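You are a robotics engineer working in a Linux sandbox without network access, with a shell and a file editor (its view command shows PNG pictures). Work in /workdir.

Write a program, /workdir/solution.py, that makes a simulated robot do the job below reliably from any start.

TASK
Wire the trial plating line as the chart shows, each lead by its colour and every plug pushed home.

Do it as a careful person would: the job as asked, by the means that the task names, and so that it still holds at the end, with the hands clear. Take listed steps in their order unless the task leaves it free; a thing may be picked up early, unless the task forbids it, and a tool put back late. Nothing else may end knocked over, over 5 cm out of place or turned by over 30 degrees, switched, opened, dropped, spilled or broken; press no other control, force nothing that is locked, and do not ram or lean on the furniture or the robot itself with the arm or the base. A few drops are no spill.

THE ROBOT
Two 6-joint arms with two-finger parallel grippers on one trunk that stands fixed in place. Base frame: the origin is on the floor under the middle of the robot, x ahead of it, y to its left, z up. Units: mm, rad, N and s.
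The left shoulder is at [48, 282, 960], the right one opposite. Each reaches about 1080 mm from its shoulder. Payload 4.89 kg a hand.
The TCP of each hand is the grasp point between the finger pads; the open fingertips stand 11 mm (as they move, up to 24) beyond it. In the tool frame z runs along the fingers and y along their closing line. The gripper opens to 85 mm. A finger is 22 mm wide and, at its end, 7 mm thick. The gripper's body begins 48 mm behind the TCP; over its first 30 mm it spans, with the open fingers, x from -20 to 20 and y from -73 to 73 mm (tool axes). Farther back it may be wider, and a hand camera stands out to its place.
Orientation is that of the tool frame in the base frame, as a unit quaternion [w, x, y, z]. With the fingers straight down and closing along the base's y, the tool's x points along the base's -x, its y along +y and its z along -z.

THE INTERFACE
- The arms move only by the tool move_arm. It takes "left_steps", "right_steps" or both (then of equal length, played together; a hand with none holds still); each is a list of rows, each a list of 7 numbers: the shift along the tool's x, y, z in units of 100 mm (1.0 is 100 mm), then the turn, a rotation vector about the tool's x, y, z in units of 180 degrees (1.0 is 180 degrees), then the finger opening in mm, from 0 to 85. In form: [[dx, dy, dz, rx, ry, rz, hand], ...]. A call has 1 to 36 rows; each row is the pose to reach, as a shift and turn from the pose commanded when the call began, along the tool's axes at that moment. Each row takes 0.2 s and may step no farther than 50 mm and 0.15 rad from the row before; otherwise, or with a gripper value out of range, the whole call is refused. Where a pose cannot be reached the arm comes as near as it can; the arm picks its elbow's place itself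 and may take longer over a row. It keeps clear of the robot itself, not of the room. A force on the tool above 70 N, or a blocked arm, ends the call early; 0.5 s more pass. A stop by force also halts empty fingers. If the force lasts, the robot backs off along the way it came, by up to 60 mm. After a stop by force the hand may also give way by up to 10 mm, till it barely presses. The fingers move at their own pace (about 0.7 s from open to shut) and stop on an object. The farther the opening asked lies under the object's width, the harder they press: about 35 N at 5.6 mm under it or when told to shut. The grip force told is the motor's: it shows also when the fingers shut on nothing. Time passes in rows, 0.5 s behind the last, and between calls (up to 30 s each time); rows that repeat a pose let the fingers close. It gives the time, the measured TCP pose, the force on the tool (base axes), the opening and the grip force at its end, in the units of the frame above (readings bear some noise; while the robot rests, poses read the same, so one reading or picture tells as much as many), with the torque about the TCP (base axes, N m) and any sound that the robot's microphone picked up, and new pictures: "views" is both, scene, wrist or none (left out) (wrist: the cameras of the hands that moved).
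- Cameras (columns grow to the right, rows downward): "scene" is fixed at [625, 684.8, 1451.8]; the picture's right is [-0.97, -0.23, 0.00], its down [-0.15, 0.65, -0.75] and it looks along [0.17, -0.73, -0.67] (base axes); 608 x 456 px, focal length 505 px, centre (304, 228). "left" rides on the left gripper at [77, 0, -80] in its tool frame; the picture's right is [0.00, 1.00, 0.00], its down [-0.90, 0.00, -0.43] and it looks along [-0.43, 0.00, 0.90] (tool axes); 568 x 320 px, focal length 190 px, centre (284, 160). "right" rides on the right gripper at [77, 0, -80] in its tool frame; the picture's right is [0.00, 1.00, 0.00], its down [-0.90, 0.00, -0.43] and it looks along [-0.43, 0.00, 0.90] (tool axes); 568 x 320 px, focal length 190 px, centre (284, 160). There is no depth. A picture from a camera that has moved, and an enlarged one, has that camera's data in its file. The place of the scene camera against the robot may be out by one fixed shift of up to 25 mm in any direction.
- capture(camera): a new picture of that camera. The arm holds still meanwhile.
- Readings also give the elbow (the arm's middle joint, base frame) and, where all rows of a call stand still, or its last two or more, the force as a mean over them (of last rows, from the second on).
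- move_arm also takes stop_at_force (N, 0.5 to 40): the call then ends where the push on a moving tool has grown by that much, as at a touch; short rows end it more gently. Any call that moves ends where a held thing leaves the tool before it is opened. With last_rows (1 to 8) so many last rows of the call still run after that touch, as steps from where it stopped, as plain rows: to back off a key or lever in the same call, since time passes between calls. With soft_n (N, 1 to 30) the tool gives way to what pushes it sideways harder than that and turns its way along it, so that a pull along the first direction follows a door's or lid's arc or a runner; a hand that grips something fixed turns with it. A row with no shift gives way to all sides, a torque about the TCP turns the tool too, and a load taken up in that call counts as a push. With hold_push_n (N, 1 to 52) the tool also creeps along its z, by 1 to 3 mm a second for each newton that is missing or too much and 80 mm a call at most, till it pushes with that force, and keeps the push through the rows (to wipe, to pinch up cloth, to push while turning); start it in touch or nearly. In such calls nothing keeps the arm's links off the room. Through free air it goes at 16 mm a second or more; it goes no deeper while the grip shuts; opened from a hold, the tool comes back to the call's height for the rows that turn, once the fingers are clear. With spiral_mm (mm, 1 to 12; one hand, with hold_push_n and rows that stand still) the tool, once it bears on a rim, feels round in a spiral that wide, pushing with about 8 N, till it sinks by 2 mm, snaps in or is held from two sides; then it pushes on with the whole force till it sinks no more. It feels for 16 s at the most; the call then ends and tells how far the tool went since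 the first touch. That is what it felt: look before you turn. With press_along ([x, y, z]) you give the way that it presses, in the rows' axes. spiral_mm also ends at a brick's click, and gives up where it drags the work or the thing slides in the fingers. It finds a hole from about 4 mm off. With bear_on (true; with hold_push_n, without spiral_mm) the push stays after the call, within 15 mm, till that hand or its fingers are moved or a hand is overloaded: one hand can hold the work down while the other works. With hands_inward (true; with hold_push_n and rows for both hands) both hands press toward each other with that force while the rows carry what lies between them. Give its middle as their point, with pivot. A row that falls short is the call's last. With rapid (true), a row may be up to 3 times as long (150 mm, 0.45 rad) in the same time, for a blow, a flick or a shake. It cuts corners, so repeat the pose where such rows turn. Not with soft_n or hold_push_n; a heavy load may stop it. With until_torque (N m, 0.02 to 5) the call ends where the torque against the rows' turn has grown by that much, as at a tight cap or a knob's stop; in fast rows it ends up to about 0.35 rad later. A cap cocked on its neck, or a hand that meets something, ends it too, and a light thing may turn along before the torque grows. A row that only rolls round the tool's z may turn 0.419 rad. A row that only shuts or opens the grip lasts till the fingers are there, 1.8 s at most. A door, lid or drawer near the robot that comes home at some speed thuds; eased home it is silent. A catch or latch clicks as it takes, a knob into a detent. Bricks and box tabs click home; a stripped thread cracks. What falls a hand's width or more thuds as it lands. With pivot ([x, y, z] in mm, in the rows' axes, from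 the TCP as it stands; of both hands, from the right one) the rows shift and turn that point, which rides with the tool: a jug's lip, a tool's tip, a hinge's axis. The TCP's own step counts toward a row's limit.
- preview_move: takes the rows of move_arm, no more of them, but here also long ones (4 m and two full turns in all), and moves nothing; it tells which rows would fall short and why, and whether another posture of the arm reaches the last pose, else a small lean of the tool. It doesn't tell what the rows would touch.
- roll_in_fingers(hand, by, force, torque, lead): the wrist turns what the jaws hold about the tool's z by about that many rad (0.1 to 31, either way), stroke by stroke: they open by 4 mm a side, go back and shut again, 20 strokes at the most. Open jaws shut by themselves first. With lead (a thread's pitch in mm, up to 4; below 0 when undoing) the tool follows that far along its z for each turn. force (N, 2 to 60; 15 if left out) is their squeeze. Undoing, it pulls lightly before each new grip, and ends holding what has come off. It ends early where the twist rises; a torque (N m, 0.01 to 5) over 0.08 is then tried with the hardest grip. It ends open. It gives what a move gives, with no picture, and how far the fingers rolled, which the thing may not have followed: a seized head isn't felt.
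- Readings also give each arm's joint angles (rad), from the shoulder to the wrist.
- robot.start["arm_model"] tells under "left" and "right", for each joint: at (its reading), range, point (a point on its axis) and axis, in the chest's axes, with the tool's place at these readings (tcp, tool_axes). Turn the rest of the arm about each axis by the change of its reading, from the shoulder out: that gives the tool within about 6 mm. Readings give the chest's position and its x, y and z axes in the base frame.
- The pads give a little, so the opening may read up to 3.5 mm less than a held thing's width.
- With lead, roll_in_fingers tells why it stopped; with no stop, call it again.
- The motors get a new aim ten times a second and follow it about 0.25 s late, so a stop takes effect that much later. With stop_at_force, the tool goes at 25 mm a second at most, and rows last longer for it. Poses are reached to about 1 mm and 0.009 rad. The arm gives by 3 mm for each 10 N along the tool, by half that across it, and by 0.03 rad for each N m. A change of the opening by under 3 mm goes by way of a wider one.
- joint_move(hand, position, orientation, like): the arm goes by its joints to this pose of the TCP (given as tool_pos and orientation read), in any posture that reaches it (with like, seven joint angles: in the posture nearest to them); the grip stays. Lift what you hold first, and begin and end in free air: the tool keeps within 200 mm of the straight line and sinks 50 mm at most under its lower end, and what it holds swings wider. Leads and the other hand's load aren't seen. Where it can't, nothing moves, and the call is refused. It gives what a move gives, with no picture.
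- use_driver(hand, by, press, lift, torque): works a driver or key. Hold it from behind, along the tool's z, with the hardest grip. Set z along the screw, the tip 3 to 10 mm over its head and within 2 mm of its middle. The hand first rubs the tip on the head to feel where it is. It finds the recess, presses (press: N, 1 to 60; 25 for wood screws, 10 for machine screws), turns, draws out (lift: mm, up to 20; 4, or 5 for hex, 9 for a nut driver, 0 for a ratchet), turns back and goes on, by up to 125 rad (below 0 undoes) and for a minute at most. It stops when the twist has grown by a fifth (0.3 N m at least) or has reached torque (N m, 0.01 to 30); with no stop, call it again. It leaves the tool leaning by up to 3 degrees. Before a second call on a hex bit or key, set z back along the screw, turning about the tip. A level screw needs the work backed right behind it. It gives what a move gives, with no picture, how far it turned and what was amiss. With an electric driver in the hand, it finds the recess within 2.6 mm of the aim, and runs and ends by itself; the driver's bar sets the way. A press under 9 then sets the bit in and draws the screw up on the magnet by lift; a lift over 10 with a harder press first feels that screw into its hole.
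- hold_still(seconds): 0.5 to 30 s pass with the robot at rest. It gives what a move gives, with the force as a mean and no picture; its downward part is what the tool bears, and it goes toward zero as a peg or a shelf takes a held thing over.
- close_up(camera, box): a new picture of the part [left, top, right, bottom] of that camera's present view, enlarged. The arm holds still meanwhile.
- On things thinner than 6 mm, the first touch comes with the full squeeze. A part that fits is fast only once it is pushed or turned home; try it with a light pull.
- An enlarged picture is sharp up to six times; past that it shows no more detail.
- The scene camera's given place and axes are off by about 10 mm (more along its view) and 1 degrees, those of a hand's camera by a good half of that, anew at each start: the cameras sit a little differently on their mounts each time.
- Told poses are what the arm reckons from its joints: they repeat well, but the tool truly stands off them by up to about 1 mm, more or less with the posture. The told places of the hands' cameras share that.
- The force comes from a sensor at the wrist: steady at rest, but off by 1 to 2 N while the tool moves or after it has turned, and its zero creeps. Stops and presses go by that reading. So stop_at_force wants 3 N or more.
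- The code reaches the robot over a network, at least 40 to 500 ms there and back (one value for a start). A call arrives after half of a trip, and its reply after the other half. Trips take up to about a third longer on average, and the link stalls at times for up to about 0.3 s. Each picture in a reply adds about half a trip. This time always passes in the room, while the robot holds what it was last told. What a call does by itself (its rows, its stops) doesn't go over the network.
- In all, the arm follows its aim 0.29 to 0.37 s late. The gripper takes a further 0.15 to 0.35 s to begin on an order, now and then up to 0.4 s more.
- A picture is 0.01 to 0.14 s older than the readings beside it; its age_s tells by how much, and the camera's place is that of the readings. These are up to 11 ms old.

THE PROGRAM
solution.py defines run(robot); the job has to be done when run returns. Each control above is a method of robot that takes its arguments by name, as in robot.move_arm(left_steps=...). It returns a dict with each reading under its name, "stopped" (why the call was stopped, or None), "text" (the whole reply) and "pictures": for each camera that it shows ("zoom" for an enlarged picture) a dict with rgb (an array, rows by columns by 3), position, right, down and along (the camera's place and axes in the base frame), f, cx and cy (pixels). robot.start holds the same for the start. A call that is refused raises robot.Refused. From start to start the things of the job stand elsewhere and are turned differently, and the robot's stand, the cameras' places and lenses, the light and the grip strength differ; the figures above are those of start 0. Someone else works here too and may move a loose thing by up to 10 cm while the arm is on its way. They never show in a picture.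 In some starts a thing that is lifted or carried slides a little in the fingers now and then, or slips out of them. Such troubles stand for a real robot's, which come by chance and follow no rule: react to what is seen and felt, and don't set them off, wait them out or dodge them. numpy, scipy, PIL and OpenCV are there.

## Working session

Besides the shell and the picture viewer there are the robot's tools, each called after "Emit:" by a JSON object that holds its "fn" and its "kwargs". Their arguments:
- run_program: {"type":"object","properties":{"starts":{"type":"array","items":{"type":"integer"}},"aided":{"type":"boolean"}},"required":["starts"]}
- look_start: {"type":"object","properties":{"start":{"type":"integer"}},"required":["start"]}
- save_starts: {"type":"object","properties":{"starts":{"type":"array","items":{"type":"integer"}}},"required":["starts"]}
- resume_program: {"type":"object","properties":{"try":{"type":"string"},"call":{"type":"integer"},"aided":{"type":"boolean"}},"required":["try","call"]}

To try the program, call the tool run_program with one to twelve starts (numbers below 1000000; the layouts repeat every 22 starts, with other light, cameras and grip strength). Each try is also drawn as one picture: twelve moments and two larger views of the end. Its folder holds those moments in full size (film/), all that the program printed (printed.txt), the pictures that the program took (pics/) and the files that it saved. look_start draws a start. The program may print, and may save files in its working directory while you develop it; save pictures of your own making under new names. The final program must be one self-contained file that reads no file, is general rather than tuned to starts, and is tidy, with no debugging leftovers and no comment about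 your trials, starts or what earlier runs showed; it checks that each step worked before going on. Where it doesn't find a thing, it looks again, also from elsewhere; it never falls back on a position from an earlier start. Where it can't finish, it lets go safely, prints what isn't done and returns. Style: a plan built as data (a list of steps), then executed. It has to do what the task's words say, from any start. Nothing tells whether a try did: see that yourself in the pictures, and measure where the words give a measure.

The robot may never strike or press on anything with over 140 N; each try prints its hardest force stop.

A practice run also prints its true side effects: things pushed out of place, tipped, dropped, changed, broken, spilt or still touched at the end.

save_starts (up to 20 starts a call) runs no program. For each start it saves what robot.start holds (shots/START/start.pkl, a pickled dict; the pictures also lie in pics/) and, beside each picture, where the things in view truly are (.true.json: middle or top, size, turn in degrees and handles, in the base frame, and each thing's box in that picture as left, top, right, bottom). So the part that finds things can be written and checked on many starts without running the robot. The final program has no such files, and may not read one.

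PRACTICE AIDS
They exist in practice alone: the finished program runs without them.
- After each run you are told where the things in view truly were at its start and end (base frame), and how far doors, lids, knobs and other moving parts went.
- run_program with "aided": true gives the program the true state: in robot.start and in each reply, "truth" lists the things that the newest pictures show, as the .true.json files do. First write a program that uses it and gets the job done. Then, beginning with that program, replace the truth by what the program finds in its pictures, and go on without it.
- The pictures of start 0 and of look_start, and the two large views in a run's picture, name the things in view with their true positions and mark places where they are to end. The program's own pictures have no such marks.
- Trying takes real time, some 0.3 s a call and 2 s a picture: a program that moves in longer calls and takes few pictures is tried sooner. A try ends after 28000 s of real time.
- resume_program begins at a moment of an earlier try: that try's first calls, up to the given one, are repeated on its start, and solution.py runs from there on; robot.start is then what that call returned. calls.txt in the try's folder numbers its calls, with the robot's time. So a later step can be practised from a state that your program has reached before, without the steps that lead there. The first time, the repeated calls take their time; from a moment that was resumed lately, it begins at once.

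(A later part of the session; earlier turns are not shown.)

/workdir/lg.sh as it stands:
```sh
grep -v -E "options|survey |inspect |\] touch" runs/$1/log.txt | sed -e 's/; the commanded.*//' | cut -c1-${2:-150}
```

```bash
cd /workdir && cat src/60_job.py
```

```text
# ------------------------------------------------------------------------------------- the job

@dataclass(eq=False)
class Connection:
    """One plug of a lead belongs in this socket. proud is how far it stands out, once it is in."""
    number: int
    colour: str
    socket: np.ndarray
    proud: float = None

    @property
    def home(self):
        return Plug(self.colour, self.socket - BODY_HALF * X, X)

    @property
    def waiting(self):
        return Plug(self.colour, np.array([-145.0, self.socket[1], CARRY_HEIGHT]), X)

    @property
    def done(self):
        return self.proud is not None and self.proud < 2.8

    def __str__(self):
        return f"{self.colour} plug in socket {self.number} from the left"


class Job:
    """What is known of the bench, and the things that the hands can do on it."""

    def __init__(self, robot):
        self.rig = Rig(robot)
        self.views = []          # for the calibration, as the robot told them
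        self.features = None     # the places of what they show
        self.sockets = None
        self.connections = []
        self.wood = {}           # the bench top's colour in each hand's camera
        self.map = self.corners = None
        self.loose = {}          # for each colour, the plugs that lie on the bench
        self.held = None         # the plug in the fingers, in the hand's grip frame
        self.attempts = Counter()
        self.mishaps = []        # the plugs and spots on cables with which attempts have failed

    # .................................................................................. looking

    def calibrate_cameras(self):
        found = {hand: calibrate([view for view in self.views if view.hand == hand])
                 for hand in SIDE}
        self.features = np.concatenate([points for _, points in found.values()])
        return {hand: mount for hand, (mount, _) in found.items()}

    def look_around(self, again):
        """Looks ahead and down from several standpoints, which calibrates the hand cameras."""
        ahead = self.rig.robot.start["chest position"] + np.array([900.0, 0.0, -175.0])
        for aside, distance, yaw, tilt, spin in LOOKS:
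            self.rig.go({hand: [looking_at(ahead + side * (aside + 40.0 * again) * Y,
                                           distance + 25.0 * again, side * yaw, tilt, side * spin)]
                         for hand, side in SIDE.items()}, slack=np.inf)
            self.views += [self.rig.picture(hand, box) for hand in SIDE for box in (None, MIDDLE)]
        self.calibrate_cameras()

    def locate_sockets(self, again):
        """Looks along the instruments' fronts from near by, and sets the bench frame on them."""
        rig, first = self.rig, len(self.views)
        middle, left = upright_plane(self.features)
        for along in np.array([150.0, 0.0, -150.0]) * (1.0 + 0.3 * again) + 25.0 * again:
            rig.go({hand: [looking_at(middle + (along + 225.0 * side) * left - 15.0 * Z, 240.0,
                                      yaw_of(left) - 90.0, 38.0 - 5.0 * again)]
                    for hand, side in SIDE.items()}, slack=np.inf)
            self.views += [rig.picture(hand, MIDDLE) for hand in SIDE]
        mount = self.calibrate_cameras()
        sockets = find_sockets([view.corrected(mount[view.hand]) for view in self.views[first:]],
                               self.features)
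        rig.mount, rig.axes = mount, turn(Z, yaw_of(sockets[0] - sockets[-1]) - 90.0)
        rig.origin = sockets.mean(0) - SOCKET_HEIGHT * Z
        self.sockets = (sockets - rig.origin) @ rig.axes

    def study_chart(self, again):
        hand = ("right", "left")[again % 2]
        self.rig.go({hand: [camera_at([-265.0 - 20.0 * again, 30.0 * again * SIDE[hand], 410.0],
                                      tool_axes(0.0, 66.0))],
                     OTHER[hand]: [self.resting(OTHER[hand])]}, slack=np.inf)
        colours = read_chart(self.rig.picture(hand, (120, 10, 448, 195)))
        self.connections = [Connection(number, colour, socket) for number, (colour, socket)
                            in enumerate(zip(colours, self.sockets), 1)]
        print("The chart, from left to right:", ", ".join(colours))

    def survey(self, again):
        """Maps the leads from above, and measures every plug that is in its socket."""
        rig, views = self.rig, []
        rig.opening.update(left=WIDE, right=WIDE)
        for along in np.array([140.0, -140.0]) + (0.0, 45.0, -45.0)[again % 3]:
            rig.go({hand: [camera_at([-230.0, along + 280.0 * side, 430.0], tool_axes(0.0, -5.0))]
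                    for hand, side in SIDE.items()}, slack=np.inf)
            views += [rig.picture_of(hand, box_around([x, along + 280.0 * side, 0.0], [115, 150, 0]))
                      for hand, side in SIDE.items() for x in (-95.0, -285.0)]
        for hand in SIDE:
            self.wood[hand] = np.median(
                [sample(view.rgb, view.pixels(grid([-200, view.place[1] - 100, 0], 5 * X, 5 * Y, 30, 40)))
                 for view in views[::2] if view.hand == hand], axis=(0, 1, 2))
        self.map = Map(views, self.wood, np.array([-390.0, -640.0]), np.array([0.0, 640.0]))
        self.corners = self.map.keep_to_bench(self.sockets[0, 1] + 100.0)
        for connection in self.connections:
            if connection.proud is not None:
                view = min(views[::2], key=lambda view: norm(view.place - connection.socket))
                self.measure(connection, view)
                if not connection.done:
                    self.look_at_socket(connection)
        for colour in COLOURS:
            seen = [self.apparent(view, c.home.centre) for c in self.inserted(colour) for view in views[::2]
                    if abs(view.place[1] - c.socket[1]) < 170.0]
            self.loose[colour] = [plug for plug in self.map.plugs(colour)
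                                  if all(norm(plug.centre - at) > 14.0 for at in seen)][:2 - len(self.inserted(colour))]
        dev_map(self, views)#DEV

    @staticmethod
    def apparent(view, point):
        return view.place + (point - view.place) * (view.place[2] - Map.HEIGHT) / (view.place[2] - point[2])

    def measure(self, connection, view):
        """Sees whether the connection's plug is in its socket, and how far it stands out."""
        guess = connection.home.moved(-2.0 * X)
        plug, share = fit_plug(guess, [view], self.wood, np.array([5.0, 1.2, 0.2, 1.0, 3.0]))
        connection.proud = -BODY_HALF - plug.centre[0] if share > 0.3 else None
        dev_fit(self, f'measure{connection.number}', [view], plug, share, connection.proud is None or connection.proud > 1.5 or view.place[2] < 400)#DEV

    def inserted(self, colour):
        return [c for c in self.connections if c.colour == colour and c.proud is not None]

    def empty(self, colour):
        return [c for c in self.connections if c.colour == colour and c.proud is None]

    def unwired(self):
        return [colour for colour in COLOURS if not self.inserted(colour)]

    def mishaps_at(self, plug):
        return sum(past.colour == plug.colour and norm(past.centre - plug.centre) < 25.0
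                   for past in self.mishaps)

    # ................................................................................... moving

    def resting(self, hand):
        return self.rig.shoulder(hand) + [330.0, 100.0 * SIDE[hand], 180.0], tool_axes(0.0, 0.0)

    def park(self):
        self.rig.opening.update(left=WIDE, right=WIDE)
        self.rig.go({hand: [self.resting(hand)] for hand in SIDE}, slack=np.inf)

    def come_over(self, hand, pose, opening=AJAR, slack=40.0):
        """Brings one hand over its work while the other keeps out of the way."""
        self.rig.opening[hand] = opening
        self.rig.go({hand: [pose], OTHER[hand]: [self.resting(OTHER[hand])]}, slack=slack)

    def lower_to(self, hand, pose):
        """Brings the fingers to a pose over the bench top, whose height they feel for first."""
        rig = self.rig
        slopes = pose[1][2]
        touching = backed_off(pose, FINGERTIP + (pose[0][2] - 11.0 * abs(slopes[0])) / slopes[2])
        rig.go({hand: [backed_off(pose, 45.0), backed_off(touching, 10.0)]}, step=20.0)
        if not rig.move({hand: [backed_off(touching, -6.0)]}, step=3.0, stop_at_force=4.0):
            raise Trouble("the bench top isn't felt")
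        higher = rig.pose(hand)[0][2] - touching[0][2]
        dev_log(self, 'touch', higher)#DEV
        if higher > 2.8:
            raise Trouble("something lies under the fingers")
        rig.go({hand: [shifted(pose, (higher + 0.7) * Z)]})

    def check_grip(self, hand):
        if not 2.0 * BODY_RADIUS - 3.5 < self.rig.gap(hand) < 2.0 * BODY_RADIUS + 1.2:
            raise Trouble("the fingers don't hold a plug alone")

    def draw(self, hand, way):
        """Moves gently with a lead in the fingers. If the lead catches, the hand goes back.

        The force reading drifts as the hand turns, so only a second stop at one place counts.
        """
        rig = self.rig
        path, begun, stop = [rig.pose(hand), *rig.path(hand, way, 20.0)], 0, -np.inf
        while stopped := rig.move({hand: path[begun + 1:]}, stop_at_force=CAUGHT):
            dev_log(self, ' guard', rig.pose(hand), rig.force(hand), rig.gap(hand), stopped[:130])#DEV
            if "force" not in stopped:
                raise Trouble(stopped)
            before, stop = stop, np.argmin([norm(place - rig.pose(hand)[0]) for place, _ in path])
            begun = max(stop - 1, 0)
            if stop <= before + 1:
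                rig.move({hand: path[begun::-1]}, stop_at_force=3.0 * CAUGHT)
                raise Trouble("the lead is caught")
            rig.go({hand: [path[begun]]})
        rig.check_place(hand, way[-1], 10.0)

    def let_go(self, hand):
        """Opens the fingers a little and draws the hand away, minding that nothing hangs on."""
        rig = self.rig
        self.held, lowest = None, rig.pose(hand)[0][2]
        for opening in (AJAR, AJAR, 45.0, 45.0, WIDE, WIDE):
            rig.grip(hand, opening)
            start, unloaded = rig.pose(hand), rig.force(hand)
            clear = backed_off(start, max(135.0 - start[0][2], 20.0))
            if not rig.move({hand: [clear]}, step=25.0, stop_at_force=CAUGHT):
                return
            pull = (rig.force(hand) - unloaded) * [1, 1, 0]
            dev_log(self, ' hangs', rig.pose(hand), rig.force(hand), unloaded)#DEV
            slack = backed_off(rig.pose(hand), max(lowest + 5.0 - rig.pose(hand)[0][2], -40.0))
            aside = shifted(slack, 30.0 * unit(pull))
            rig.move({hand: [slack]}, step=10.0)
            if clears_instruments(aside):
                rig.move({hand: [aside]}, step=10.0, stop_at_force=CAUGHT)
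        raise Stuck(f"a cable hangs on the {hand} hand")

    # .............................................................................. loose plugs

    def pick_up(self, hand, plug):
        """Looks at a loose plug from two places, grips it and lifts it."""
        rig = self.rig
        self.come_over(hand, overlooking(plug))
        views = [rig.picture_of(hand, box_around(plug.centre, [55.0, 55.0, 0.0]))]
        near = Map(views, self.wood, plug.centre - 70.0, plug.centre + 70.0)
        found = [p for p in near.plugs(plug.colour)
                 if norm(p.centre - plug.centre) < 25.0 and p.axis @ plug.axis > 0.8]
        dev_near(self, near, found, views[0])#DEV
        if not found:
            raise Trouble(f"the {plug.colour} plug isn't where it was seen")
        plug = seen = min(found, key=lambda p: norm(p.centre - plug.centre))
        if not clears_instruments(grasp_pose(plug)):
            raise Trouble(f"the {plug.colour} plug lies too near the instruments")
        rig.go({hand: [backed_off(grasp_pose(plug), 150.0), backed_off(grasp_pose(plug), 60.0)]})
        views.append(rig.picture_of(hand, box_around(plug.centre, [36.0, 36.0, 6.0])))
        plug, share = fit_plug(plug, views, self.wood, np.array([2.5, 2.0, 3.5, 6.0, 5.0]))
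        dev_fit(self, 'pick', views, plug, share)#DEV
        if share < 0.4:
            raise Trouble(f"the {plug.colour} plug isn't seen well")
        room = near.room(plug.colour, [seen.along(at) for at in range(-40, 31, 5)])
        if near.finger_room(room, seen) < 3.0:
            raise Trouble(f"the fingers have no room beside the {plug.colour} plug")
        lying = Plug(plug.colour, np.r_[plug.centre[:2], max(plug.centre[2] - 1.5, BODY_RADIUS)],
                     heading(plug.yaw))
        leaning = replace(lying, axis=lying.axes @ turn(Y, -np.clip(plug.pitch, -22.0, 15.0)) @ X)
        if abs(plug.pitch) > 5.0 and clears_instruments(grasp_pose(leaning)):
            lying = leaning
        self.lower_to(hand, grasp_pose(lying))
        rig.grip(hand, SHUT)
        self.check_grip(hand)
        self.held = Plug(plug.colour, PLUG_IN_HAND, turn(Y, lying.pitch - plug.pitch) @ X)
        pose = shifted(rig.pose(hand), 2.0 * Z)
        if near.at(room, plug.along(23.0)) < 9.0:
            pose = shifted(pose, -20.0 * lying.axis)
        self.draw(hand, [pose, backed_off(pose, CARRY_HEIGHT)])

    def carry(self, hand, goal):
        """Takes the held plug to the goal, as high as its lead allows, the other plug being in."""
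        here, way = self.held.carried(*grip_frame(self.rig.pose(hand))), []
        for share in (0.25, 0.75):
            spot = here.centre + share * (goal.centre - here.centre)
            spot[0] = min(spot[0], -100.0)
            apart = max((norm((spot - c.socket)[:2]) for c in self.inserted(here.colour)), default=0.0)
            spot[2] = CARRY_HEIGHT + np.clip(0.7 * (CABLE_LENGTH - 50.0 - apart), 0.0, 60.0)
            way.append(Plug(here.colour, spot, heading(here.yaw + share * (goal.yaw - here.yaw))))
        self.draw(hand, [holding(self.held, plug) for plug in (*way, goal)])
        self.check_grip(hand)

    def lift_lead(self, hand, way):
        """Raises the held plug till its whole lead hangs clear of the others."""
        self.draw(hand, [holding(self.held, plug) for plug in way])
        self.check_grip(hand)

    def lay_lead(self, hand, way):
        """Takes the hanging lead over without making it swing, and lays it out on the bench."""
        rig = self.rig
        start, (over, *down) = rig.pose(hand), [holding(self.held, plug) for plug in way]
        shares = np.linspace(0.0, 1.0, 25)[1:]
        shares -= np.sin(2.0 * np.pi * shares) / (2.0 * np.pi)
        rig.go({hand: [between(start, over, share) for share in shares]}, slack=30.0)
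        rig.go({hand: down}, step=16.0)
        self.check_grip(hand)

    def look_at_held(self, hand):
        """Measures how the plug sits in the fingers."""
        frame = grip_frame(self.rig.pose(hand))
        guess = self.held.carried(*frame)
        view = self.rig.picture_of(hand, box_around(guess.centre, [42.0, 10.0, 10.0]))
        plug, share = fit_plug(guess, [view], self.wood, np.array([3.5, 1.0, 0.6, 12.0, 1.5]))
        held = plug.relative_to(*frame)
        dev_fit(self, 'held', [view], plug, share); dev_log(self, ' held', held.centre - PLUG_IN_HAND, held.pitch, held.yaw, self.rig.gap(hand))#DEV
        if share < 0.25:
            raise Trouble("the plug isn't seen in the fingers")
        self.held = Plug(held.colour, held.centre * [1, 0, 1], unit(held.axis * [1, 0, 1]))

    def set_down(self, hand, place):
        """Lowers the held plug till it or the fingers touch the bench, and lets it go."""
        pose = grasp_pose(place)
        self.rig.move({hand: [grasp_pose(place.hovering), shifted(pose, 15.0 * Z)]},
                      stop_at_force=2.0 * CAUGHT)
        self.rig.move({hand: [shifted(pose, 1.0 * Z)]}, step=4.0, stop_at_force=4.0)
        self.let_go(hand)

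    def draw_cable(self, hand, spot, shift):
        """Pinches a cable and draws it over the bench, so that its plug comes to lie free."""
        rig = self.rig
        self.come_over(hand, overlooking(spot))
        view = rig.picture_of(hand, box_around(spot.centre, [55.0, 55.0, 0.0]))
        near = Map([view], self.wood, spot.centre - 70.0, spot.centre + 70.0)
        room = near.room(spot.colour, [spot.along(at) for at in range(-30, 31, 5)])
        if (near.at(distance_from(near.masks[spot.colour]), spot.centre) > 4.0
                or near.finger_room(room, spot) < 2.0):
            dev_near(self, near, [], view)#DEV
            raise Trouble(f"the {spot.colour} cable doesn't lie free where it was seen")
        pose = pinch_pose(spot)
        rig.go({hand: [backed_off(pose, 130.0)]})
        self.lower_to(hand, pose)
        rig.grip(hand, SHUT)
        dev_log(self, ' pinch', rig.gap(hand))#DEV
        if not 1.0 < rig.gap(hand) < 2.0 * CABLE_RADIUS + 1.0:
            raise Trouble("the fingers don't hold one cable")
        self.draw(hand, [shifted(pose, 18.0 * Z), shifted(pose, shift + 18.0 * Z)])
        self.let_go(hand)

    # .................................................................................. sockets

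    def push(self, hand, force, spiral):
        """Feels for the hole and pushes the plug in. Gives whether it was heard to snap home."""
        self.rig.play({hand: [[0, 0, 0, 0, 0, 0, SHUT]] * 2}, hold_push_n=force, spiral_mm=spiral,
                      press_along=(self.rig.pose(hand)[1].T @ X).tolist())
        dev_log(self, ' push', str(self.rig.state['stopped']).split('): ')[-1][:25], self.rig.state.get('heard'), self.rig.state.get(f'the {hand} tool went since the first touch'))#DEV
        return self.rig.heard("snap")

    def press_on(self, hand):
        """Presses a plug that is well in its hole over the last bit. Gives whether it snapped."""
        self.rig.move({hand: [shifted(self.rig.pose(hand), 13.0 * X)]}, step=1.3, stop_at_force=30.0)
        dev_log(self, ' press_on', bool(self.rig.state['stopped']), self.rig.state.get('heard'), self.rig.force(hand))#DEV
        snapped = self.rig.heard("snap")
        self.rig.move({hand: [shifted(self.rig.pose(hand), 0.15 * self.rig.force(hand))]})
        return snapped

    def plug_in(self, hand, connection):
        """Brings the held plug to its socket, feels for the hole and pushes the plug in."""
        rig = self.rig
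        for spiral in (5.0, 8.0):
            self.look_at_held(hand)
            if not -22.0 < self.held.pitch < 9.0:
                raise Trouble("the plug sits askew in the fingers")
            touching = holding(self.held, connection.home.moved((BODY_HALF - PIN_TIP) * X))
            before, above = shifted(touching, -7.0 * X), shifted(touching, [-20.0, 0.0, 20.0])
            self.draw(hand, [above, before])
            rig.move({hand: [shifted(touching, 10.0 * X)]}, step=3.0, stop_at_force=4.0)
            dev_log(self, ' touch x', rig.pose(hand)[0] - touching[0])#DEV
            self.check_grip(hand)
            snapped = self.push(hand, 22.0, spiral)
            dev_log(self, ' depth', rig.pose(hand)[0] - touching[0])#DEV
            if snapped or rig.pose(hand)[0][0] - touching[0][0] > 7.0:
                if not snapped:
                    self.press_on(hand)
                connection.proud = np.inf
                self.let_go(hand)
                return
            self.draw(hand, [before, above, holding(self.held, connection.waiting)])
        raise Trouble("the pin doesn't find the hole")

    def push_home(self, hand, connection):
        """Grips a plug that stands out of its socket and pushes it in."""
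        pose = grasp_pose(connection.home.moved(-(connection.proud + 1.0) * X))
        self.come_over(hand, backed_off(pose, 150.0))
        self.rig.go({hand: [backed_off(pose, 40.0)]})
        if self.rig.move({hand: [pose]}, step=10.0, stop_at_force=CAUGHT):
            raise Trouble("something is in the fingers' way")
        self.rig.grip(hand, SHUT)
        self.check_grip(hand)
        self.press_on(hand)
        self.let_go(hand)

    def look_at_socket(self, connection):
        """Measures from near by how far the plug stands out."""
        hand = min(SIDE, key=lambda hand: norm(self.rig.shoulder(hand) - connection.socket))
        pose = camera_at(connection.socket + [-100.0, 0.0, 280.0], tool_axes(0.0, 15.0))
        self.come_over(hand, pose, WIDE, slack=np.inf)
        corners = box_around(connection.home.along(-10.0), [45.0, 30.0, 0.0])
        self.measure(connection, self.rig.picture_of(hand, corners))

    def inspect(self, connection):
        self.look_at_socket(connection)
        if not connection.done:
            raise Trouble("the plug isn't home")
```

```bash
cd /workdir && cat src/70_plan.py src/90_dev.py
```

```text
# ------------------------------------------------------------------------------------ planning

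@dataclass
class Step:
    action: callable
    arguments: tuple = ()


def hands_for(job, *poses):
    """The hands that can take all these poses, the nearer one first."""
    if not all(map(clears_instruments, poses)):
        return []
    return [hand for hand in sorted(SIDE, key=lambda hand: -SIDE[hand] * poses[0][0][1])
            if all(job.rig.reaches(hand, pose) for pose in poses)]


def margin(job, points):
    """How far these points are within the bench top in front of the instruments."""
    low, high = job.corners
    return np.minimum(points - low, high - points)[..., :2].min(-1)


def free_for_fingers(job, spot):
    """Whether this spot is on the bench top and away from the plugs that are in."""
    plugs = [c.home.along(at) for c in job.connections if c.proud is not None
             for at in (CONE_END - 10.0, -BODY_HALF, BODY_HALF)]
    offsets = (np.reshape(plugs, (-1, 3)) - spot.centre) @ turn(Z, spot.yaw) + 12.0 * X
    return margin(job, spot.centre) > 12.0 and not (abs(offsets[:, :2]) < [36, 46]).all(1).any()


def hands_to_pick(job, plug):
    if abs(plug.yaw) > 150.0 or not free_for_fingers(job, plug):
        return []
    return hands_for(job, grasp_pose(plug), backed_off(grasp_pose(plug), 150.0), overlooking(plug))


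def hands_to_insert(job, connection):
    pose = grasp_pose(connection.home)
    return hands_for(job, pose, shifted(pose, 25.0 * Z))


def within_lead(job, colour, point, length):
    return all(norm(point - c.home.along(CONE_END)) < length for c in job.inserted(colour))


def can_follow(job, hand, way):
    held = Plug(way[0].colour, PLUG_IN_HAND, X)
    return hand in hands_for(job, *(holding(held, plug) for plug in way))


def room_about(job, room, plug):
    return job.map.at(room, np.array([plug.along(at) for at in (-20.0, 0.0, 25.0)])).min()


def handy(job, plug, hands):
    """Whether one of these hands can pick the plug up, even if it comes to lie a little off."""
    strays = [Plug(plug.colour, plug.centre + 15.0 * X, heading(plug.yaw + off))
              for off in (-15.0, 15.0)]
    return bool(set(hands).intersection(*(hands_to_pick(job, stray) for stray in strays)))


def covers(job, colour, points):
    """Which of these points the lead will hang over or near, once it is wired."""
    left, right = (c.socket[1] for c in job.connections if c.colour == colour)
    depth = 55.0 + 0.45 * np.sqrt(max(CABLE_LENGTH ** 2 - (left - right) ** 2, 0.0))
    aside = (2.0 * points[..., 1] - left - right) / (left - right + 80.0)
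    return (points[..., 0] / depth) ** 4 + aside ** 4 < 1.0


def burying(job, colour, other):
    """The cost of wiring a lead while the other one lies loose where it is."""
    return min(0.3 * covers(job, colour, job.map.points(other)).sum(), 3.0 * MOVING)


def welcome(job, colour):
    """For each place, how well a bit of this lead may lie there till its turn, from 0 to 100."""
    unwired, plane = job.unwired(), job.map.plane
    harm = np.maximum(45.0 - margin(job, plane), 0.0) ** 2 / 40.0
    for other in COLOURS:
        if other != colour:
            harm += (14.0 if other in unwired else 2.0) * covers(job, other, plane)
            in_the_way = other in unwired and any(burying(job, lead, other) > 0.5 * MOVING
                                                  for lead in unwired if lead != other)
            harm += (20.0 if in_the_way else 2.0) * grown(job.map.masks[other], 12)
    return 100.0 - np.minimum(cv2.GaussianBlur(harm, (0, 0), 6.0), 100.0)


def clear_places(job, plug):
    """The places where this plug could be left, each as (cost, plug)."""
    room = distance_from(job.map.others(plug.colour))
    (front, right, _), (_, left, _) = job.corners
    for x, y, yaw in itertools.product(np.arange(front + 45.0, -85.0, 20.0),
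                                       np.arange(right + 50.0, left - 45.0, 25.0),
                                       np.arange(-90.0, 91.0, 30.0)):
        place = Plug(plug.colour, np.array([x, y, BODY_RADIUS]), heading(yaw))
        clear = room_about(job, room, place)
        if clear > 20.0 and within_lead(job, plug.colour, place.centre, CABLE_LENGTH - 70.0):
            yield 3.0 * max(38.0 - clear, 0.0), place


def spare_place(job, hand):
    """A place near the held plug, as clear as may be, to leave it when a step has failed."""
    plug = job.held.carried(*grip_frame(job.rig.pose(hand)))
    choices = [(cost + 0.4 * norm((place.centre - plug.centre)[:2]) + 0.5 * abs(place.yaw - plug.yaw),
                place) for cost, place in clear_places(job, plug)]
    for cost, place in sorted(choices, key=itemgetter(0)):
        if cost < MOVING and hand in hands_to_pick(job, place):
            return place
    return Plug(plug.colour, np.array([min(plug.centre[0], -80.0), plug.centre[1], BODY_RADIUS]),
                heading(plug.yaw))


def plan_handover(job, hand, plug, takers):
    """Where to leave the second plug of a lead for the other hand: a cost and a place, or None."""
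    room = job.map.room(plug.colour, job.map.cable_from(plug)[:20])
    goal = job.empty(plug.colour)[0].waiting
    choices = [(cost + 3.0 * max(38.0 - room_about(job, room, place), 0.0) + 0.1 * abs(place.yaw)
                + 0.1 * norm(place.centre - goal.centre), place)
               for cost, place in clear_places(job, plug)]
    for cost, place in sorted(choices, key=itemgetter(0)):
        if hand in hands_to_pick(job, place) and handy(job, place, takers):
            return cost, place
    return None


def plan_putting_aside(job, hand, plug, takers, stranding):
    """How to lay a hanging lead where it hinders no other.

    stranding is the cost of leaving it out of the takers' reach.
    Gives a cost, the held plug's way and its place, or None.
    """
    layer, curves = welcome(job, plug.colour), bows()
    strain = 100.0 * (norm(np.diff(curves, 2, axis=1) / 10.0) ** 2).sum(1)
    about_plug = grid([-15.0, -15.0, 0.0], 20.0 * X, 15.0 * Y, 3, 3)
    choices, best = [], None
    for cost, place in clear_places(job, plug):
        harm = strain + 3.0 * (100.0 - job.map.at(layer, behind(place, curves[:, 2::3]))).sum(1)
        cost += (100.0 - job.map.at(layer, behind(place, about_plug))).sum()
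        choices.append((cost + harm.min(), place, behind(place, curves[harm.argmin()])))
    for cost, place, curve in sorted(choices, key=itemgetter(0)):
        if best and cost >= best[0]:
            break
        if hand in hands_to_pick(job, place):
            cost += 0.0 if handy(job, place, takers) else stranding
            way = laying_way(place, curve, job.rig.shoulder(hand))
            if (not best or cost < best[0]) and can_follow(job, hand, way[::2]):
                way[0].landed, way[0].curve = place, curve#DEV
                best = cost, [*way, place.hovering], place
    return best


def plan_laying(job, hand, connection):
    """How to lay a hanging lead on the way to a socket, so that its other plug lies free.

    Gives a cost and the held plug's way, or None.
    """
    end, partner = connection.home, next(c for c in job.empty(connection.colour) if c != connection)
    room, takers = distance_from(job.map.others(end.colour)), hands_to_insert(job, partner)
    choices, wired = [], set(COLOURS) - set(job.unwired())
    for curve in behind(end, bows()):
        landed = Plug(end.colour, curve[-4], unit(curve[-1] - curve[-6]))
        if (margin(job, curve).min() > 15.0 and margin(job, curve[-6:]).min() > 50.0
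                and curve[-6:, 0].max() < -90.0):
            wrong_side = (landed.centre - end.centre)[1] * (partner.socket - end.centre)[1] < 0.0
            crowding = max(48.0 - room_about(job, room, landed), 0.0)
            choices.append((0.2 * crowding ** 2 + 150.0 * wrong_side
                            + 4.0 * sum(covers(job, other, curve[-18:]).sum() for other in wired)
                            + 0.04 * norm(landed.centre - partner.waiting.centre)
                            + 0.1 * abs(landed.centre[0] + 190.0)
                            + 0.1 * abs(abs(landed.yaw) - 80.0), curve, landed))
    for cost, curve, landed in sorted(choices, key=itemgetter(0)):
        way = laying_way(end, curve, job.rig.shoulder(hand))
        if handy(job, landed, takers) and can_follow(job, hand, way[::2]):
            way[0].landed, way[0].curve = landed, curve#DEV
            return cost, [*way, connection.waiting]
    return None


def plan_lift(job, hand, plug):
    """How to lift a whole lead by this plug. Gives a cost and the plug's way, or None."""
    others = [p for p in job.loose[plug.colour] if p is not plug] or hidden_ends(job, plug.colour)
    far_end = (others or [plug])[0].along(BODY_HALF)
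    spot = np.r_[np.clip(far_end[0], job.corners[0][0] + 50.0, -90.0), far_end[1:]]
    shoulder = job.rig.shoulder(hand)
    nearest = np.array([job.corners[0][0] + 60.0, plug.centre[1], 0.0])
    nearest[1] += 120.0 * SIDE[hand]
    for share in np.linspace(0.0, 1.0, 16):
        way = lifting_way(plug, spot + share * (nearest - spot), shoulder)
        if can_follow(job, hand, way):
            return 0.25 * share * norm(nearest - spot), way
    return None


def ways_with_second_plug(job, hand, plug):
    """The way, if there is one, to take a held plug to its socket or toward it."""
    connection, = job.empty(plug.colour)
    takers = hands_to_insert(job, connection)
    if hand in takers:
        yield 0.0, [Step(job.carry, (hand, connection.waiting)),
                    Step(job.plug_in, (hand, connection)), Step(job.inspect, (connection,))]
    elif handover := plan_handover(job, hand, plug, takers):
        yield MOVING + handover[0], [Step(job.carry, (hand, handover[1].hovering)),
                                     Step(job.set_down, (hand, handover[1]))]


def ways_with_hanging_lead(job, hand, plug):
    """The ways to put a lead's first plug in or, if that won't do yet, to put the lead aside."""
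    buried = sum(burying(job, plug.colour, other) for other in job.unwired() if other != plug.colour)
    ways, takers = [], []
    for connection in job.empty(plug.colour):
        hands = hands_to_insert(job, connection)
        takers += hands
        if hand in hands and (laying := plan_laying(job, hand, connection)):
            ways.append((buried + laying[0], [Step(job.lay_lead, (hand, laying[1])),
                                              Step(job.plug_in, (hand, connection)),
                                              Step(job.inspect, (connection,))]))
    blocked = buried > 0.7 * MOVING
    if blocked or not ways:
        if aside := plan_putting_aside(job, hand, plug, takers, (0.7 if blocked else 9.0) * MOVING):
            ways.append((MOVING * (1.0 + 0.5 * job.attempts[plug.colour]) + 0.2 * aside[0],
                         [Step(job.lay_lead, (hand, aside[1])), Step(job.set_down, (hand, aside[2]))]))
    return ways


def ways_to_take(job, colour):
    """The ways to go on with a lead by picking up one of its plugs, each as (cost, steps)."""
    hanging = {}
    for plug in job.loose[colour]:
        room = job.map.room(colour, [plug.along(at) for at in range(-40, 31, 5)])
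        if job.map.finger_room(room, plug) < 4.5:
            continue
        risk = max(30.0 - room_about(job, room, plug), 0.0) + 1.5 * MOVING * job.mishaps_at(plug)
        for hand in hands_to_pick(job, plug):
            picking = Step(job.pick_up, (hand, plug))
            if job.inserted(colour):
                for cost, steps in ways_with_second_plug(job, hand, plug):
                    yield risk + cost, [picking, *steps]
            elif lift := plan_lift(job, hand, plug):
                if hand not in hanging:
                    hanging[hand] = ways_with_hanging_lead(job, hand, plug)
                lifting = Step(job.lift_lead, (hand, lift[1]))
                for cost, steps in hanging[hand]:
                    yield risk + lift[0] + cost, [picking, lifting, *steps]


def ways_to_free(job, plug):
    """A way, if there is one, to draw a plug by its cable to where it can be gripped."""
    cable = job.map.cable_from(plug)
    room, own = job.map.room(plug.colour, cable), grown(job.map.masks[plug.colour], 2)
    wired = np.zeros_like(own)
    for colour in set(COLOURS) - {plug.colour, *job.unwired()}:
        wired |= grown(job.map.masks[colour], 22)
    shifts = np.concatenate([length * heading(np.arange(0.0, 360.0, 20.0))
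                             for length in (50.0, 80.0, 120.0, 160.0)])
    choices = []
    for index in range(6, len(cable) - 1):
        yaw = (yaw_of(cable[index - 1] - cable[index + 1]) + 90.0) % 180.0 - 90.0
        spot = Plug(plug.colour, cable[index], heading(yaw))
        clear = job.map.finger_room(room, spot)
        if (clear < 5.0 or not job.map.at(own, spot.centre) or not free_for_fingers(job, spot)
                or not hands_for(job, pinch_pose(spot), overlooking(spot))):
            continue
        risk = 2.0 * index - min(clear, 12.0) + 40.0 * job.mishaps_at(spot)
        for shift, chain in zip(shifts, dragged(cable[:index + 1], shifts)):
            moved = Plug(plug.colour, chain[1], unit(chain[0] - chain[3]))
            if (norm(moved.centre - plug.centre) > 25.0 and margin(job, chain[-1]) > 40.0
                    and within_lead(job, plug.colour, chain[-1], CABLE_LENGTH - 10.0 * (index + 1))
                    and not job.map.at(wired, np.linspace(spot.centre, chain[-1], 9)[2:]).any()):
                choices.append((risk - 3.0 * min(room_about(job, room, moved), 40.0)
                                + 0.1 * norm(shift) + 0.2 * abs(moved.yaw)
                                + 0.5 * max(moved.centre[0] + 90.0, 0.0), spot, shift, moved))
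    choices.sort(key=itemgetter(0))
    for cost, strict in ((3.0 * MOVING, True), (4.0 * MOVING, False)):
        for _, spot, shift, moved in choices:
            pinch = pinch_pose(spot)
            hands = hands_for(job, pinch, shifted(pinch, shift), overlooking(spot),
                              backed_off(pinch, 130.0), shifted(pinch, shift + 110.0 * Z))
            if hands and (hands_to_pick(job, moved) or not strict):
                yield (cost + MOVING * job.mishaps_at(spot),
                       [Step(job.draw_cable, (hands[0], spot, shift))])
                return


def hidden_ends(job, colour):
    """The ends of a lead at which no plug was made out, the likeliest first."""
    known = [plug.centre for plug in job.loose[colour]] + [c.socket for c in job.inserted(colour)]

    def apart(end):
        return min((norm(end.centre - centre) for centre in known), default=np.inf)

    return sorted((end for end in job.map.ends(colour) if apart(end) > 60.0),
                  key=apart, reverse=True)


def best_way(job, colour):
    """The cheapest way to go on with this lead, as (cost, steps)."""
    ways = [(0.0, [Step(job.push_home, (hand, connection)), Step(job.inspect, (connection,))])
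            for connection in job.inserted(colour) if not connection.done
            for hand in hands_to_insert(job, connection)] or list(ways_to_take(job, colour))
    if not any(cost < 3.0 * MOVING for cost, _ in ways):
        plugs, missing = job.loose[colour], len(job.empty(colour))
        if len(plugs) < missing:
            plugs = (plugs + hidden_ends(job, colour))[:missing + 1]
        ways += [way for plug in plugs for way in ways_to_free(job, plug)]
    return min(ways, key=itemgetter(0), default=(np.inf, []))


def costs_of_going_first(job):
    """For each unwired lead, the cost of the best order of work that begins with it.

    A lead should not be drawn from under another, nor be wired over one: it is put aside instead,
    which matters less if it has far to go anyway.
    """
    unwired = job.unwired()
    pairs = list(itertools.permutations(unwired, 2))
    buried = {pair: burying(job, *pair) for pair in pairs}
    under = {(lead, other): 0.8 * MOVING * job.map.lies_on(other, lead) for lead, other in pairs}
    far = {lead: min((norm(plug.centre - c.socket) for plug in job.loose[lead]
                      for c in job.empty(lead)), default=0.0) for lead in unwired}

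    def cost(lead, *later):
        aside = MOVING * (1.0 + 0.5 * job.attempts[lead]) - 0.05 * far[lead]
        return (min(sum(buried[lead, other] for other in later), aside)
                + sum(under[lead, other] for other in later) + (0.98 * cost(*later) if later else 0))

    return {lead: min(cost(*order) for order in itertools.permutations(unwired) if order[0] == lead)
            for lead in unwired}


def plan_next(job):
    """The steps for the lead to work on next. A begun one comes first, unless it keeps failing."""
    first = costs_of_going_first(job)
    costs = {colour: (first.get(colour, -2.0 * MOVING)
                      + 0.6 * MOVING * max(job.attempts[colour] - 6, 0))
             for colour in COLOURS if job.attempts[colour] < ATTEMPTS
             and not all(c.done for c in job.connections if c.colour == colour)}
    best = np.inf, []
    for colour in sorted(costs, key=costs.get):
        if costs[colour] < best[0]:
            cost, steps = best_way(job, colour)
            dev_log(job, 'options', colour, round(costs[colour]), cost, steps and steps[-1].action.__name__)#DEV
            bother = 0.3 * max(cost - 2.0 * MOVING, 0.0)
            best = min(best, (costs[colour] + bother, steps), key=itemgetter(0))
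    return best[1]


# ----------------------------------------------------------------------------------- executing

def make_safe(job):
    """Sets down whatever is held and lifts the hands clear of the bench."""
    for hand in SIDE:
        try:
            shut = job.rig.opening[hand] == SHUT
            if shut:
                job.rig.grip(hand, SHUT)
            if shut and job.held and job.rig.gap(hand) > 1.5:
                job.set_down(hand, spare_place(job, hand))
            elif shut or (job.connections and job.rig.pose(hand)[0][2] < 125.0):
                job.let_go(hand)
        except (Trouble, job.rig.robot.Refused) as trouble:
            print(f"The {hand} hand is hindered: {trouble}")


def execute(job, steps):
    """Runs the steps till one fails. Gives whether all of them worked."""
    try:
        for step in steps:
            dev_log(job, step.action.__name__, *step.arguments)#DEV
            step.action(*step.arguments)
    except (Trouble, job.rig.robot.Refused) as trouble:
        print(f"{step.action.__name__}: {str(trouble).split(';')[0]}")
        dev_log(job, 'TROUBLE', trouble)#DEV
        make_safe(job)
        return False
    return True


def look(job, action):
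    """Runs a step that looks for something, again from elsewhere if need be."""
    return any(execute(job, [Step(action, (again,))]) for again in range(4))


def wire(job):
    """Surveys the bench, plans the next steps and runs them, till all plugs are seen home."""
    idle, worked = 0, True
    while idle < 4:
        idle += 1
        if not execute(job, [Step(job.survey, (idle - worked,))]):
            continue
        if all(connection.done for connection in job.connections):
            return
        if steps := plan_next(job):
            thing = steps[0].arguments[1]
            job.attempts[thing.colour] += 1
            idle, worked = 0, execute(job, steps)
            if not worked and isinstance(thing, Plug):
                job.mishaps.append(thing)


def run(robot):
    job = Job(robot)
    try:
        if all(look(job, action) for action in (job.look_around, job.locate_sockets, job.study_chart)):
            wire(job)
            execute(job, [Step(job.park)])
    except Stuck as reason:
        print(f"Stopped: {reason}")
    missing = [str(connection) for connection in job.connections if not connection.done]
    if not job.connections:
        print("Not done: nothing is wired, as the sockets or the chart were not found.")
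    else:
        print("Not done: " + "; ".join(missing) if missing else "All ten plugs are home.")


import pickle, time
np.set_printoptions(suppress=True,precision=1,linewidth=200)
_D={'n':0}
def bgr(a): return np.ascontiguousarray(np.clip(a,0,255).astype(np.uint8)[...,::-1])
PAL={'red':(0,0,255),'yellow':(0,220,255),'green':(0,170,0),'blue':(255,80,0),'black':(0,0,0)}
def drawmap(m,plugs=None):
    im=np.full((*m.masks['red'].shape,3),215,np.uint8)
    for c in COLOURS: im[m.masks[c]]=PAL[c]
    for p in plugs if plugs is not None else [p for c in COLOURS for p in m.plugs(c)]:
        a,b=[tuple(int(x) for x in (q[:2]-m.low)[::-1]) for q in (p.centre,p.along(31))]
        cv2.line(im,a,b,(255,0,255),2); cv2.circle(im,a,2,(255,255,255),-1)
    return np.ascontiguousarray(im[::-1,::-1])
def drawfit(v,p,im=None,col=(255,0,255)):
    im=bgr(v.rgb) if im is None else im
    pts,n=plug_outline(v,p)
    for q in v.pixels(p.centre+pts@p.axes.T): cv2.circle(im,tuple(int(x) for x in (q*16).round()),12,col,-1,cv2.LINE_AA,4)
    return im
def _s(a):
    if isinstance(a,Plug): return f'<{a.colour} {a.centre} yaw {a.yaw:.1f} pitch {a.pitch:.1f}>'
    if isinstance(a,(float,np.floating)): return f'{a:.2f}'
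    if isinstance(a,tuple) and len(a)==2 and getattr(a[1],'shape',0)==(3,3): return f'pose{a[0]}'
    if isinstance(a,list) and a and isinstance(a[0],Plug): return _s(getattr(a[0],'landed',a[-1]))
    if isinstance(a,Connection): return f'{a.colour}{a.number}'
    return str(a)
def dev_log(job,*a):
    with open('log.txt','a') as F: F.write(f"[{job.rig.state['clock']:.0f}] "+' '.join(map(_s,a))+'\n')
def dev_reply(rig):
    t=[l[:260] for l in rig.state['text'].split('\n') if 'out of reach' in l or ('heard' in l and 'snap' not in l)]
    s=rig.state['stopped']
    if s and 'as much as was asked' not in s and 'sank' not in s: t.append(s)
    if t:
        with open('log.txt','a') as F: F.write(f"[{rig.state['clock']:.0f}]  REPLY {t} {rig.gap('left')} {rig.gap('right')}\n")
def _save(tag,im,data=None):
    _D['n']+=1; name=f"d{_D['n']:03d}_{tag}"
    cv2.imwrite(name+'.jpg',im,[1,88])
    if data is not None:
        with open('log.pkl','ab') as F: pickle.dump((name,data,None),F)
    return name
def _v(v): return {**vars(v),'rgb':cv2.imencode('.png',v.rgb)[1]}
def dev_map(job,views):
    im=drawmap(job.map,[p for c in COLOURS for p in job.loose[c]])
    (x0,y0,_),(x1,y1,_)=job.corners
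    cv2.rectangle(im,(int(640-y1),0),(int(640-y0),int(-x0)),(120,120,120),1)
    dev_log(job,'MAP',_save('map',im,dict(views=[_v(v) for v in views],wood=dict(job.wood),conn=[dict(vars(c)) for c in job.connections],origin=job.rig.origin,axes=job.rig.axes)),np.ravel(job.corners)[[0,1,4]],' '.join('-' if c.proud is None else '%.1f'%c.proud for c in job.connections))
def dev_truth(job,hand,n):
    if 'truth' in job.rig.robot.start:
        for k in range(n):
            T=job.rig.robot.capture(camera='scene')['truth']
            dev_log(job,' truth',job.held.carried(*grip_frame(job.rig.pose(hand))).along(CONE_END),[(np.array(t['centre'])-job.rig.origin,t.get('tilt')) for t in T if t['name']==job.held.colour+' plug'])
def dev_near(job,near,found,view):
    if not found: dev_log(job,' near',_save('near',np.hstack([cv2.resize(drawmap(near),(320,320)),bgr(view.rgb)[::-1,::-1]]),dict(views=[_v(view)],wood=dict(job.wood))))
def dev_fit(job,tag,views,plug,share,save=True):
    if save: dev_log(job,' fit',_save(tag,np.hstack([drawfit(v,plug)[::-1,::-1] for v in views]),dict(views=[_v(v) for v in views],wood=dict(job.wood),plug=vars(plug))),plug,share)

_play=Rig.play
def _faulty(self,rows,**o):
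    if 'truth' in self.robot.start:
        g=_D.setdefault('rng',np.random.default_rng(int(self.robot.start['left_tool_pos'][0]*10)))
        for h,r in rows.items():
            if self.opening[h]==SHUT and self.gap(h)>8 and len(r)>8 and o.get('stop_at_force') in (None,CAUGHT) and _D.get('drops',0)<4 and g.random()<0.09:
                _D['drops']=_D.get('drops',0)+1
                _play(self,{h:r[:g.integers(2,len(r))]},**o); _play(self,{h:[[0,0,0,0,0,0,22]]*3}); _play(self,{h:[[0,0,0,0,0,0,0]]})
                with open('log.txt','a') as F: F.write(f"[{self.state['clock']:.0f}]  DROP {self.pose(h)[0]} {self.gap(h)}\n")
                self.state=dict(self.state,stopped='dropped for a test'); return self.state['stopped']
    return _play(self,rows,**o)
Rig.play=_faulty
```

```bash
cd /workdir && export OPENBLAS_NUM_THREADS=1 && ls runs | tail -8 && sh lg.sh 013_start19 170 | tail -110
```

```text
012_start8
012_start9
013_start18
013_start19
013_start20
013_start21
013_start34
013_start35
[860]  fit d042_measure6 <black [-15.5 -35.1  45. ] yaw -0.2 pitch 0.2> 0.69
[867] MAP d043_map [-309. -584.  591.] 0.9 1.1 0.5 -0.5 -0.8 1.4 1.3 - - -
[867] pick_up right <black [-179. -365.    6.] yaw -70.0 pitch 0.0>
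[876]  fit d044_pick <black [-178.1 -366.6    5.7] yaw -69.0 pitch 2.1> 0.76
[886] carry right <black [-145. -383.   72.] yaw 0.0 pitch 0.0>
[889] plug_in right black10
[889]  fit d045_held <black [-145.6 -383.4   70.8] yaw 0.1 pitch -1.7> 0.47
[889]  held [-0.9 -0.5 -1.1] 0.62 -0.16 12.90
[897]  touch x [ 6.3  0.1 -0.1]
[902]  push it sank and bears again,  snap [7.5, 0.4, 0.9]
[902]  depth [17.6  0.4  1. ]
[909]  fit d046_measure10 <black [ -15.  -382.7   44.2] yaw -0.0 pitch -0.1> 0.62
[916] MAP d047_map [-309. -584.  590.] 1.3 0.4 1.0 -0.1 -0.5 0.7 0.7 - - 0.4
[916] pick_up left <green [-263.  290.    6.] yaw -80.0 pitch 0.0>
[926]  fit d048_pick <green [-261.9  291.5    6.9] yaw -78.0 pitch 0.7> 0.73
[936] lift_lead left <green [-61.5 417.9 571.7] yaw -3.0 pitch 60.0>
[960] lay_lead left <green [-224.   166.     6.5] yaw 90.0 pitch 0.0>
[963]  REPLY ['heard: thud'] 21.4 85.0
[964]  DROP [-86.9 398.3 573.7] 0.0
[964] TROUBLE dropped for a test
[975]  fit d049_measure1 <yellow [-17.8 373.6  45.8] yaw 0.6 pitch -0.7> 0.55
[975] MAP d050_map [-309. -582.  590.] 2.8 0.2 0.5 -0.5 1.3 0.8 0.8 - - 0.3
[975] draw_cable left <green [-122.   234.5    6. ] yaw 2.5 pitch 0.0> [ -8.7 -49.2   0. ]
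[990]  pinch 2.70
[993]  guard pose[-125.8  202.8   42.5] [4.7 1.2 0. ] 2.70 stopped in row 4 (left hand): the force on the tool changed by as much as was asked
[996]  guard pose[-126.   202.3   43.4] [ 5.1  1.2 -0.3] 2.70 stopped in row 2 (left hand): the force on the tool changed by as much as was asked
[998] TROUBLE the lead is caught
[1013]  fit d051_measure1 <yellow [-16.6 373.3  45.8] yaw 0.3 pitch -0.2> 0.54
[1013]  fit d052_measure3 <yellow [-16.9 223.3  46. ] yaw 0.9 pitch -0.3> 0.55
[1013] MAP d053_map [-309. -579.  590.] 1.6 1.2 1.9 -0.3 1.3 0.9 1.0 - - 0.2
[1013] draw_cable left <green [-165.9  319.     6. ] yaw 65.0 pitch 0.0> [  8.7 -49.2   0. ]
[1027]  pinch 2.70
[1043]  fit d054_measure3 <yellow [-17.1 223.6  46. ] yaw 1.0 pitch -0.5> 0.56
[1043] MAP d055_map [-309. -584.  591.] 1.1 0.2 2.1 -0.1 -0.0 1.1 0.8 - - 0.7
[1043] draw_cable left <green [-126.  207.    6.] yaw 2.5 pitch 0.0> [ 25.  -43.3   0. ]
[1058]  pinch 2.00
[1074]  fit d056_measure1 <yellow [-16.7 373.4  45.8] yaw 0.2 pitch -0.5> 0.51
[1074] MAP d057_map [-309. -583.  591.] 1.7 0.6 1.3 -0.0 -0.3 1.4 1.2 - - 0.6
[1074] draw_cable left <green [-127.1  304.2    6. ] yaw 85.0 pitch 0.0> [-38.3 -32.1   0. ]
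[1082]  near d058_near
[1082] TROUBLE the green cable doesn't lie free where it was seen
[1089]  fit d059_measure3 <yellow [-17.  223.5  46. ] yaw 0.5 pitch -0.7> 0.57
[1089]  fit d060_measure6 <black [-16.7 -35.9  45. ] yaw 0.6 pitch -0.6> 0.57
[1089] MAP d061_map [-309. -583.  590.] 1.5 0.4 2.0 0.1 1.3 1.7 1.5 - - 0.1
[1089] draw_cable left <green [-127.   185.4    6. ] yaw -40.0 pitch 0.0> [47.  17.1  0. ]
[1104]  pinch 2.30
[1120]  fit d062_measure3 <yellow [-19.9 223.8  46. ] yaw 0.6 pitch -0.2> 0.47
[1125]  fit d063_measure3 <yellow [-15.7 223.3  46. ] yaw -0.1 pitch 0.1> 0.69
[1125] MAP d064_map [-309. -584.  591.] 0.7 0.1 0.7 -0.3 -0.6 0.9 0.7 - - -0.0
[1125] draw_cable left <green [-93.6 196.4   6. ] yaw -15.0 pitch 0.0> [-25.  -43.3   0. ]
[1137]  pinch 2.00
[1153]  fit d065_measure6 <black [-16.6 -35.9  45. ] yaw 0.8 pitch -0.5> 0.51
[1153] MAP d066_map [-309. -584.  591.] 1.3 0.6 1.4 -0.4 -0.1 1.6 1.2 - - -0.1
[1153] draw_cable left <green [-125.2  167.1    6. ] yaw -32.5 pitch 0.0> [47.  17.1  0. ]
[1168]  pinch 2.30
[1185]  fit d067_measure1 <yellow [-16.7 373.5  45.8] yaw 0.4 pitch -0.5> 0.52
[1185]  fit d068_measure3 <yellow [-19.4 223.5  46. ] yaw 0.9 pitch -0.2> 0.48
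[1190]  fit d069_measure3 <yellow [-15.8 223.3  46. ] yaw 0.0 pitch 0.1> 0.69
[1190] MAP d070_map [-309. -584.  591.] 1.7 0.5 0.8 -0.4 -0.2 0.9 0.6 - - -0.1
[1190] draw_cable left <green [-124.6  199.5    6. ] yaw -60.0 pitch 0.0> [50.  0.  0.]
[1203]  pinch 2.00
[1218]  fit d071_measure3 <yellow [-16.8 223.8  46. ] yaw 0.6 pitch -0.1> 0.47
[1218] MAP d072_map [-309. -584.  590.] 1.4 0.4 1.8 0.6 -0.7 0.7 0.4 - - 0.5
[1218] draw_cable left <green [-90.8 180.    6. ] yaw -22.5 pitch 0.0> [-25.  -43.3   0. ]
[1231]  pinch 2.00
[1248] MAP d073_map [-309. -584.  590.] 1.2 0.2 1.3 0.2 0.2 0.6 1.0 - - 0.4
[1248] draw_cable left <green [-126.1  151.2    6. ] yaw -7.5 pitch 0.0> [47.  17.1  0. ]
[1264]  pinch 2.00
[1280] MAP d074_map [-309. -584.  590.] 1.5 0.7 1.0 -0.5 -1.2 1.4 0.1 - - 0.4
[1280] draw_cable left <green [-132.5  182.8    6. ] yaw -55.0 pitch 0.0> [50.  0.  0.]
[1296]  pinch 2.30
[1312]  fit d075_measure3 <yellow [-20.  223.6  46. ] yaw 0.8 pitch -0.6> 0.46
[1318]  fit d076_measure3 <yellow [-15.5 223.3  46. ] yaw 0.2 pitch 0.1> 0.67
[1318] MAP d077_map [-309. -584.  590.] 1.3 0.1 0.5 -0.2 -0.3 1.5 1.1 - - -0.1
[1318] draw_cable left <green [-120.2  187.5    6. ] yaw -57.5 pitch 0.0> [47.  17.1  0. ]
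[1330]  pinch 2.30
[1346]  fit d078_measure1 <yellow [-16.5 373.1  45.8] yaw 0.3 pitch -0.2> 0.54
[1346]  fit d079_measure3 <yellow [-18.7 223.9  46. ] yaw 0.4 pitch -0.2> 0.47
[1352]  fit d080_measure3 <yellow [-15.3 223.3  46. ] yaw -0.1 pitch 0.1> 0.67
[1352] MAP d081_map [-309. -583.  590.] 1.5 0.6 0.3 -0.1 -0.2 0.5 0.1 - - -0.0
[1352] draw_cable left <green [-118.3  187.4    6. ] yaw -52.5 pitch 0.0> [47.  17.1  0. ]
[1364]  pinch 2.00
[1381]  fit d082_measure1 <yellow [-17.  373.3  45.8] yaw 0.1 pitch -0.7> 0.55
[1381]  fit d083_measure3 <yellow [-16.5 223.8  46. ] yaw -0.3 pitch -0.5> 0.48
[1381]  fit d084_measure6 <black [-16.6 -35.8  45. ] yaw 0.8 pitch -0.7> 0.53
[1381] MAP d085_map [-309. -584.  590.] 2.0 1.0 1.5 0.2 -1.2 1.6 0.6 - - -0.0
[1381] draw_cable left <green [-91.1 183.3   6. ] yaw -37.5 pitch 0.0> [-38.3 -32.1   0. ]
[1387]  near d086_near
[1387] TROUBLE the green cable doesn't lie free where it was seen
[1394]  fit d087_measure1 <yellow [-16.6 373.2  45.8] yaw 0.2 pitch -0.1> 0.52
[1394]  fit d088_measure3 <yellow [-16.6 223.6  46. ] yaw -0.2 pitch -0.5> 0.52
[1394]  fit d089_measure5 <red [-16.7  34.5  44.8] yaw 0.1 pitch -0.5> 0.53
[1394]  fit d090_measure6 <black [-16.6 -35.9  45. ] yaw 0.4 pitch -0.8> 0.59
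[1394] MAP d091_map [-309. -584.  590.] 1.6 0.6 1.6 -0.1 1.7 1.6 0.8 - - 0.2
[1394] draw_cable left <green [-84.3 174.5   6. ] yaw -30.0 pitch 0.0> [-38.3 -32.1   0. ]
[1408]  pinch 2.00
[1423] MAP d092_map [-308. -584.  590.] 1.3 0.5 0.8 -0.0 -1.3 1.0 1.0 - - 0.1
[1423] draw_cable left <green [-126.9  150.4    6. ] yaw 0.0 pitch 0.0> [38.3 32.1  0. ]
[1437]  pinch 2.00
[1454] MAP d093_map [-308. -584.  591.] 0.6 -0.1 1.1 0.0 -0.2 1.3 1.2 - - 0.4
[1454] draw_cable left <green [-125.8  175.5    6. ] yaw -27.5 pitch 0.0> [  8.7 -49.2   0. ]
[1468]  pinch 2.30
[1485]  fit d094_measure3 <yellow [-16.6 223.8  46. ] yaw 0.4 pitch -0.4> 0.57
[1485] MAP d095_map [-309. -584.  590.] 1.5 0.7 1.6 0.4 -0.6 1.3 1.0 - - 0.0
[1496]  fit d096_measure3 <yellow [-16.6 223.4  46. ] yaw -0.0 pitch -0.5> 0.57
[1496] MAP d097_map [-308. -584.  590.] 0.8 0.8 1.6 -0.4 1.5 0.8 0.5 - - 0.2
[1505]  fit d098_measure3 <yellow [-16.6 223.4  46. ] yaw -0.0 pitch -0.5> 0.58
[1505] MAP d099_map [-308. -585.  585.] 0.8 0.1 1.6 0.4 -0.7 0.7 0.8 - - -0.3
[1514] MAP d100_map [-309. -584.  591.] 0.8 1.0 1.2 0.0 -0.3 0.9 1.4 - - 0.3
[1514] park
```

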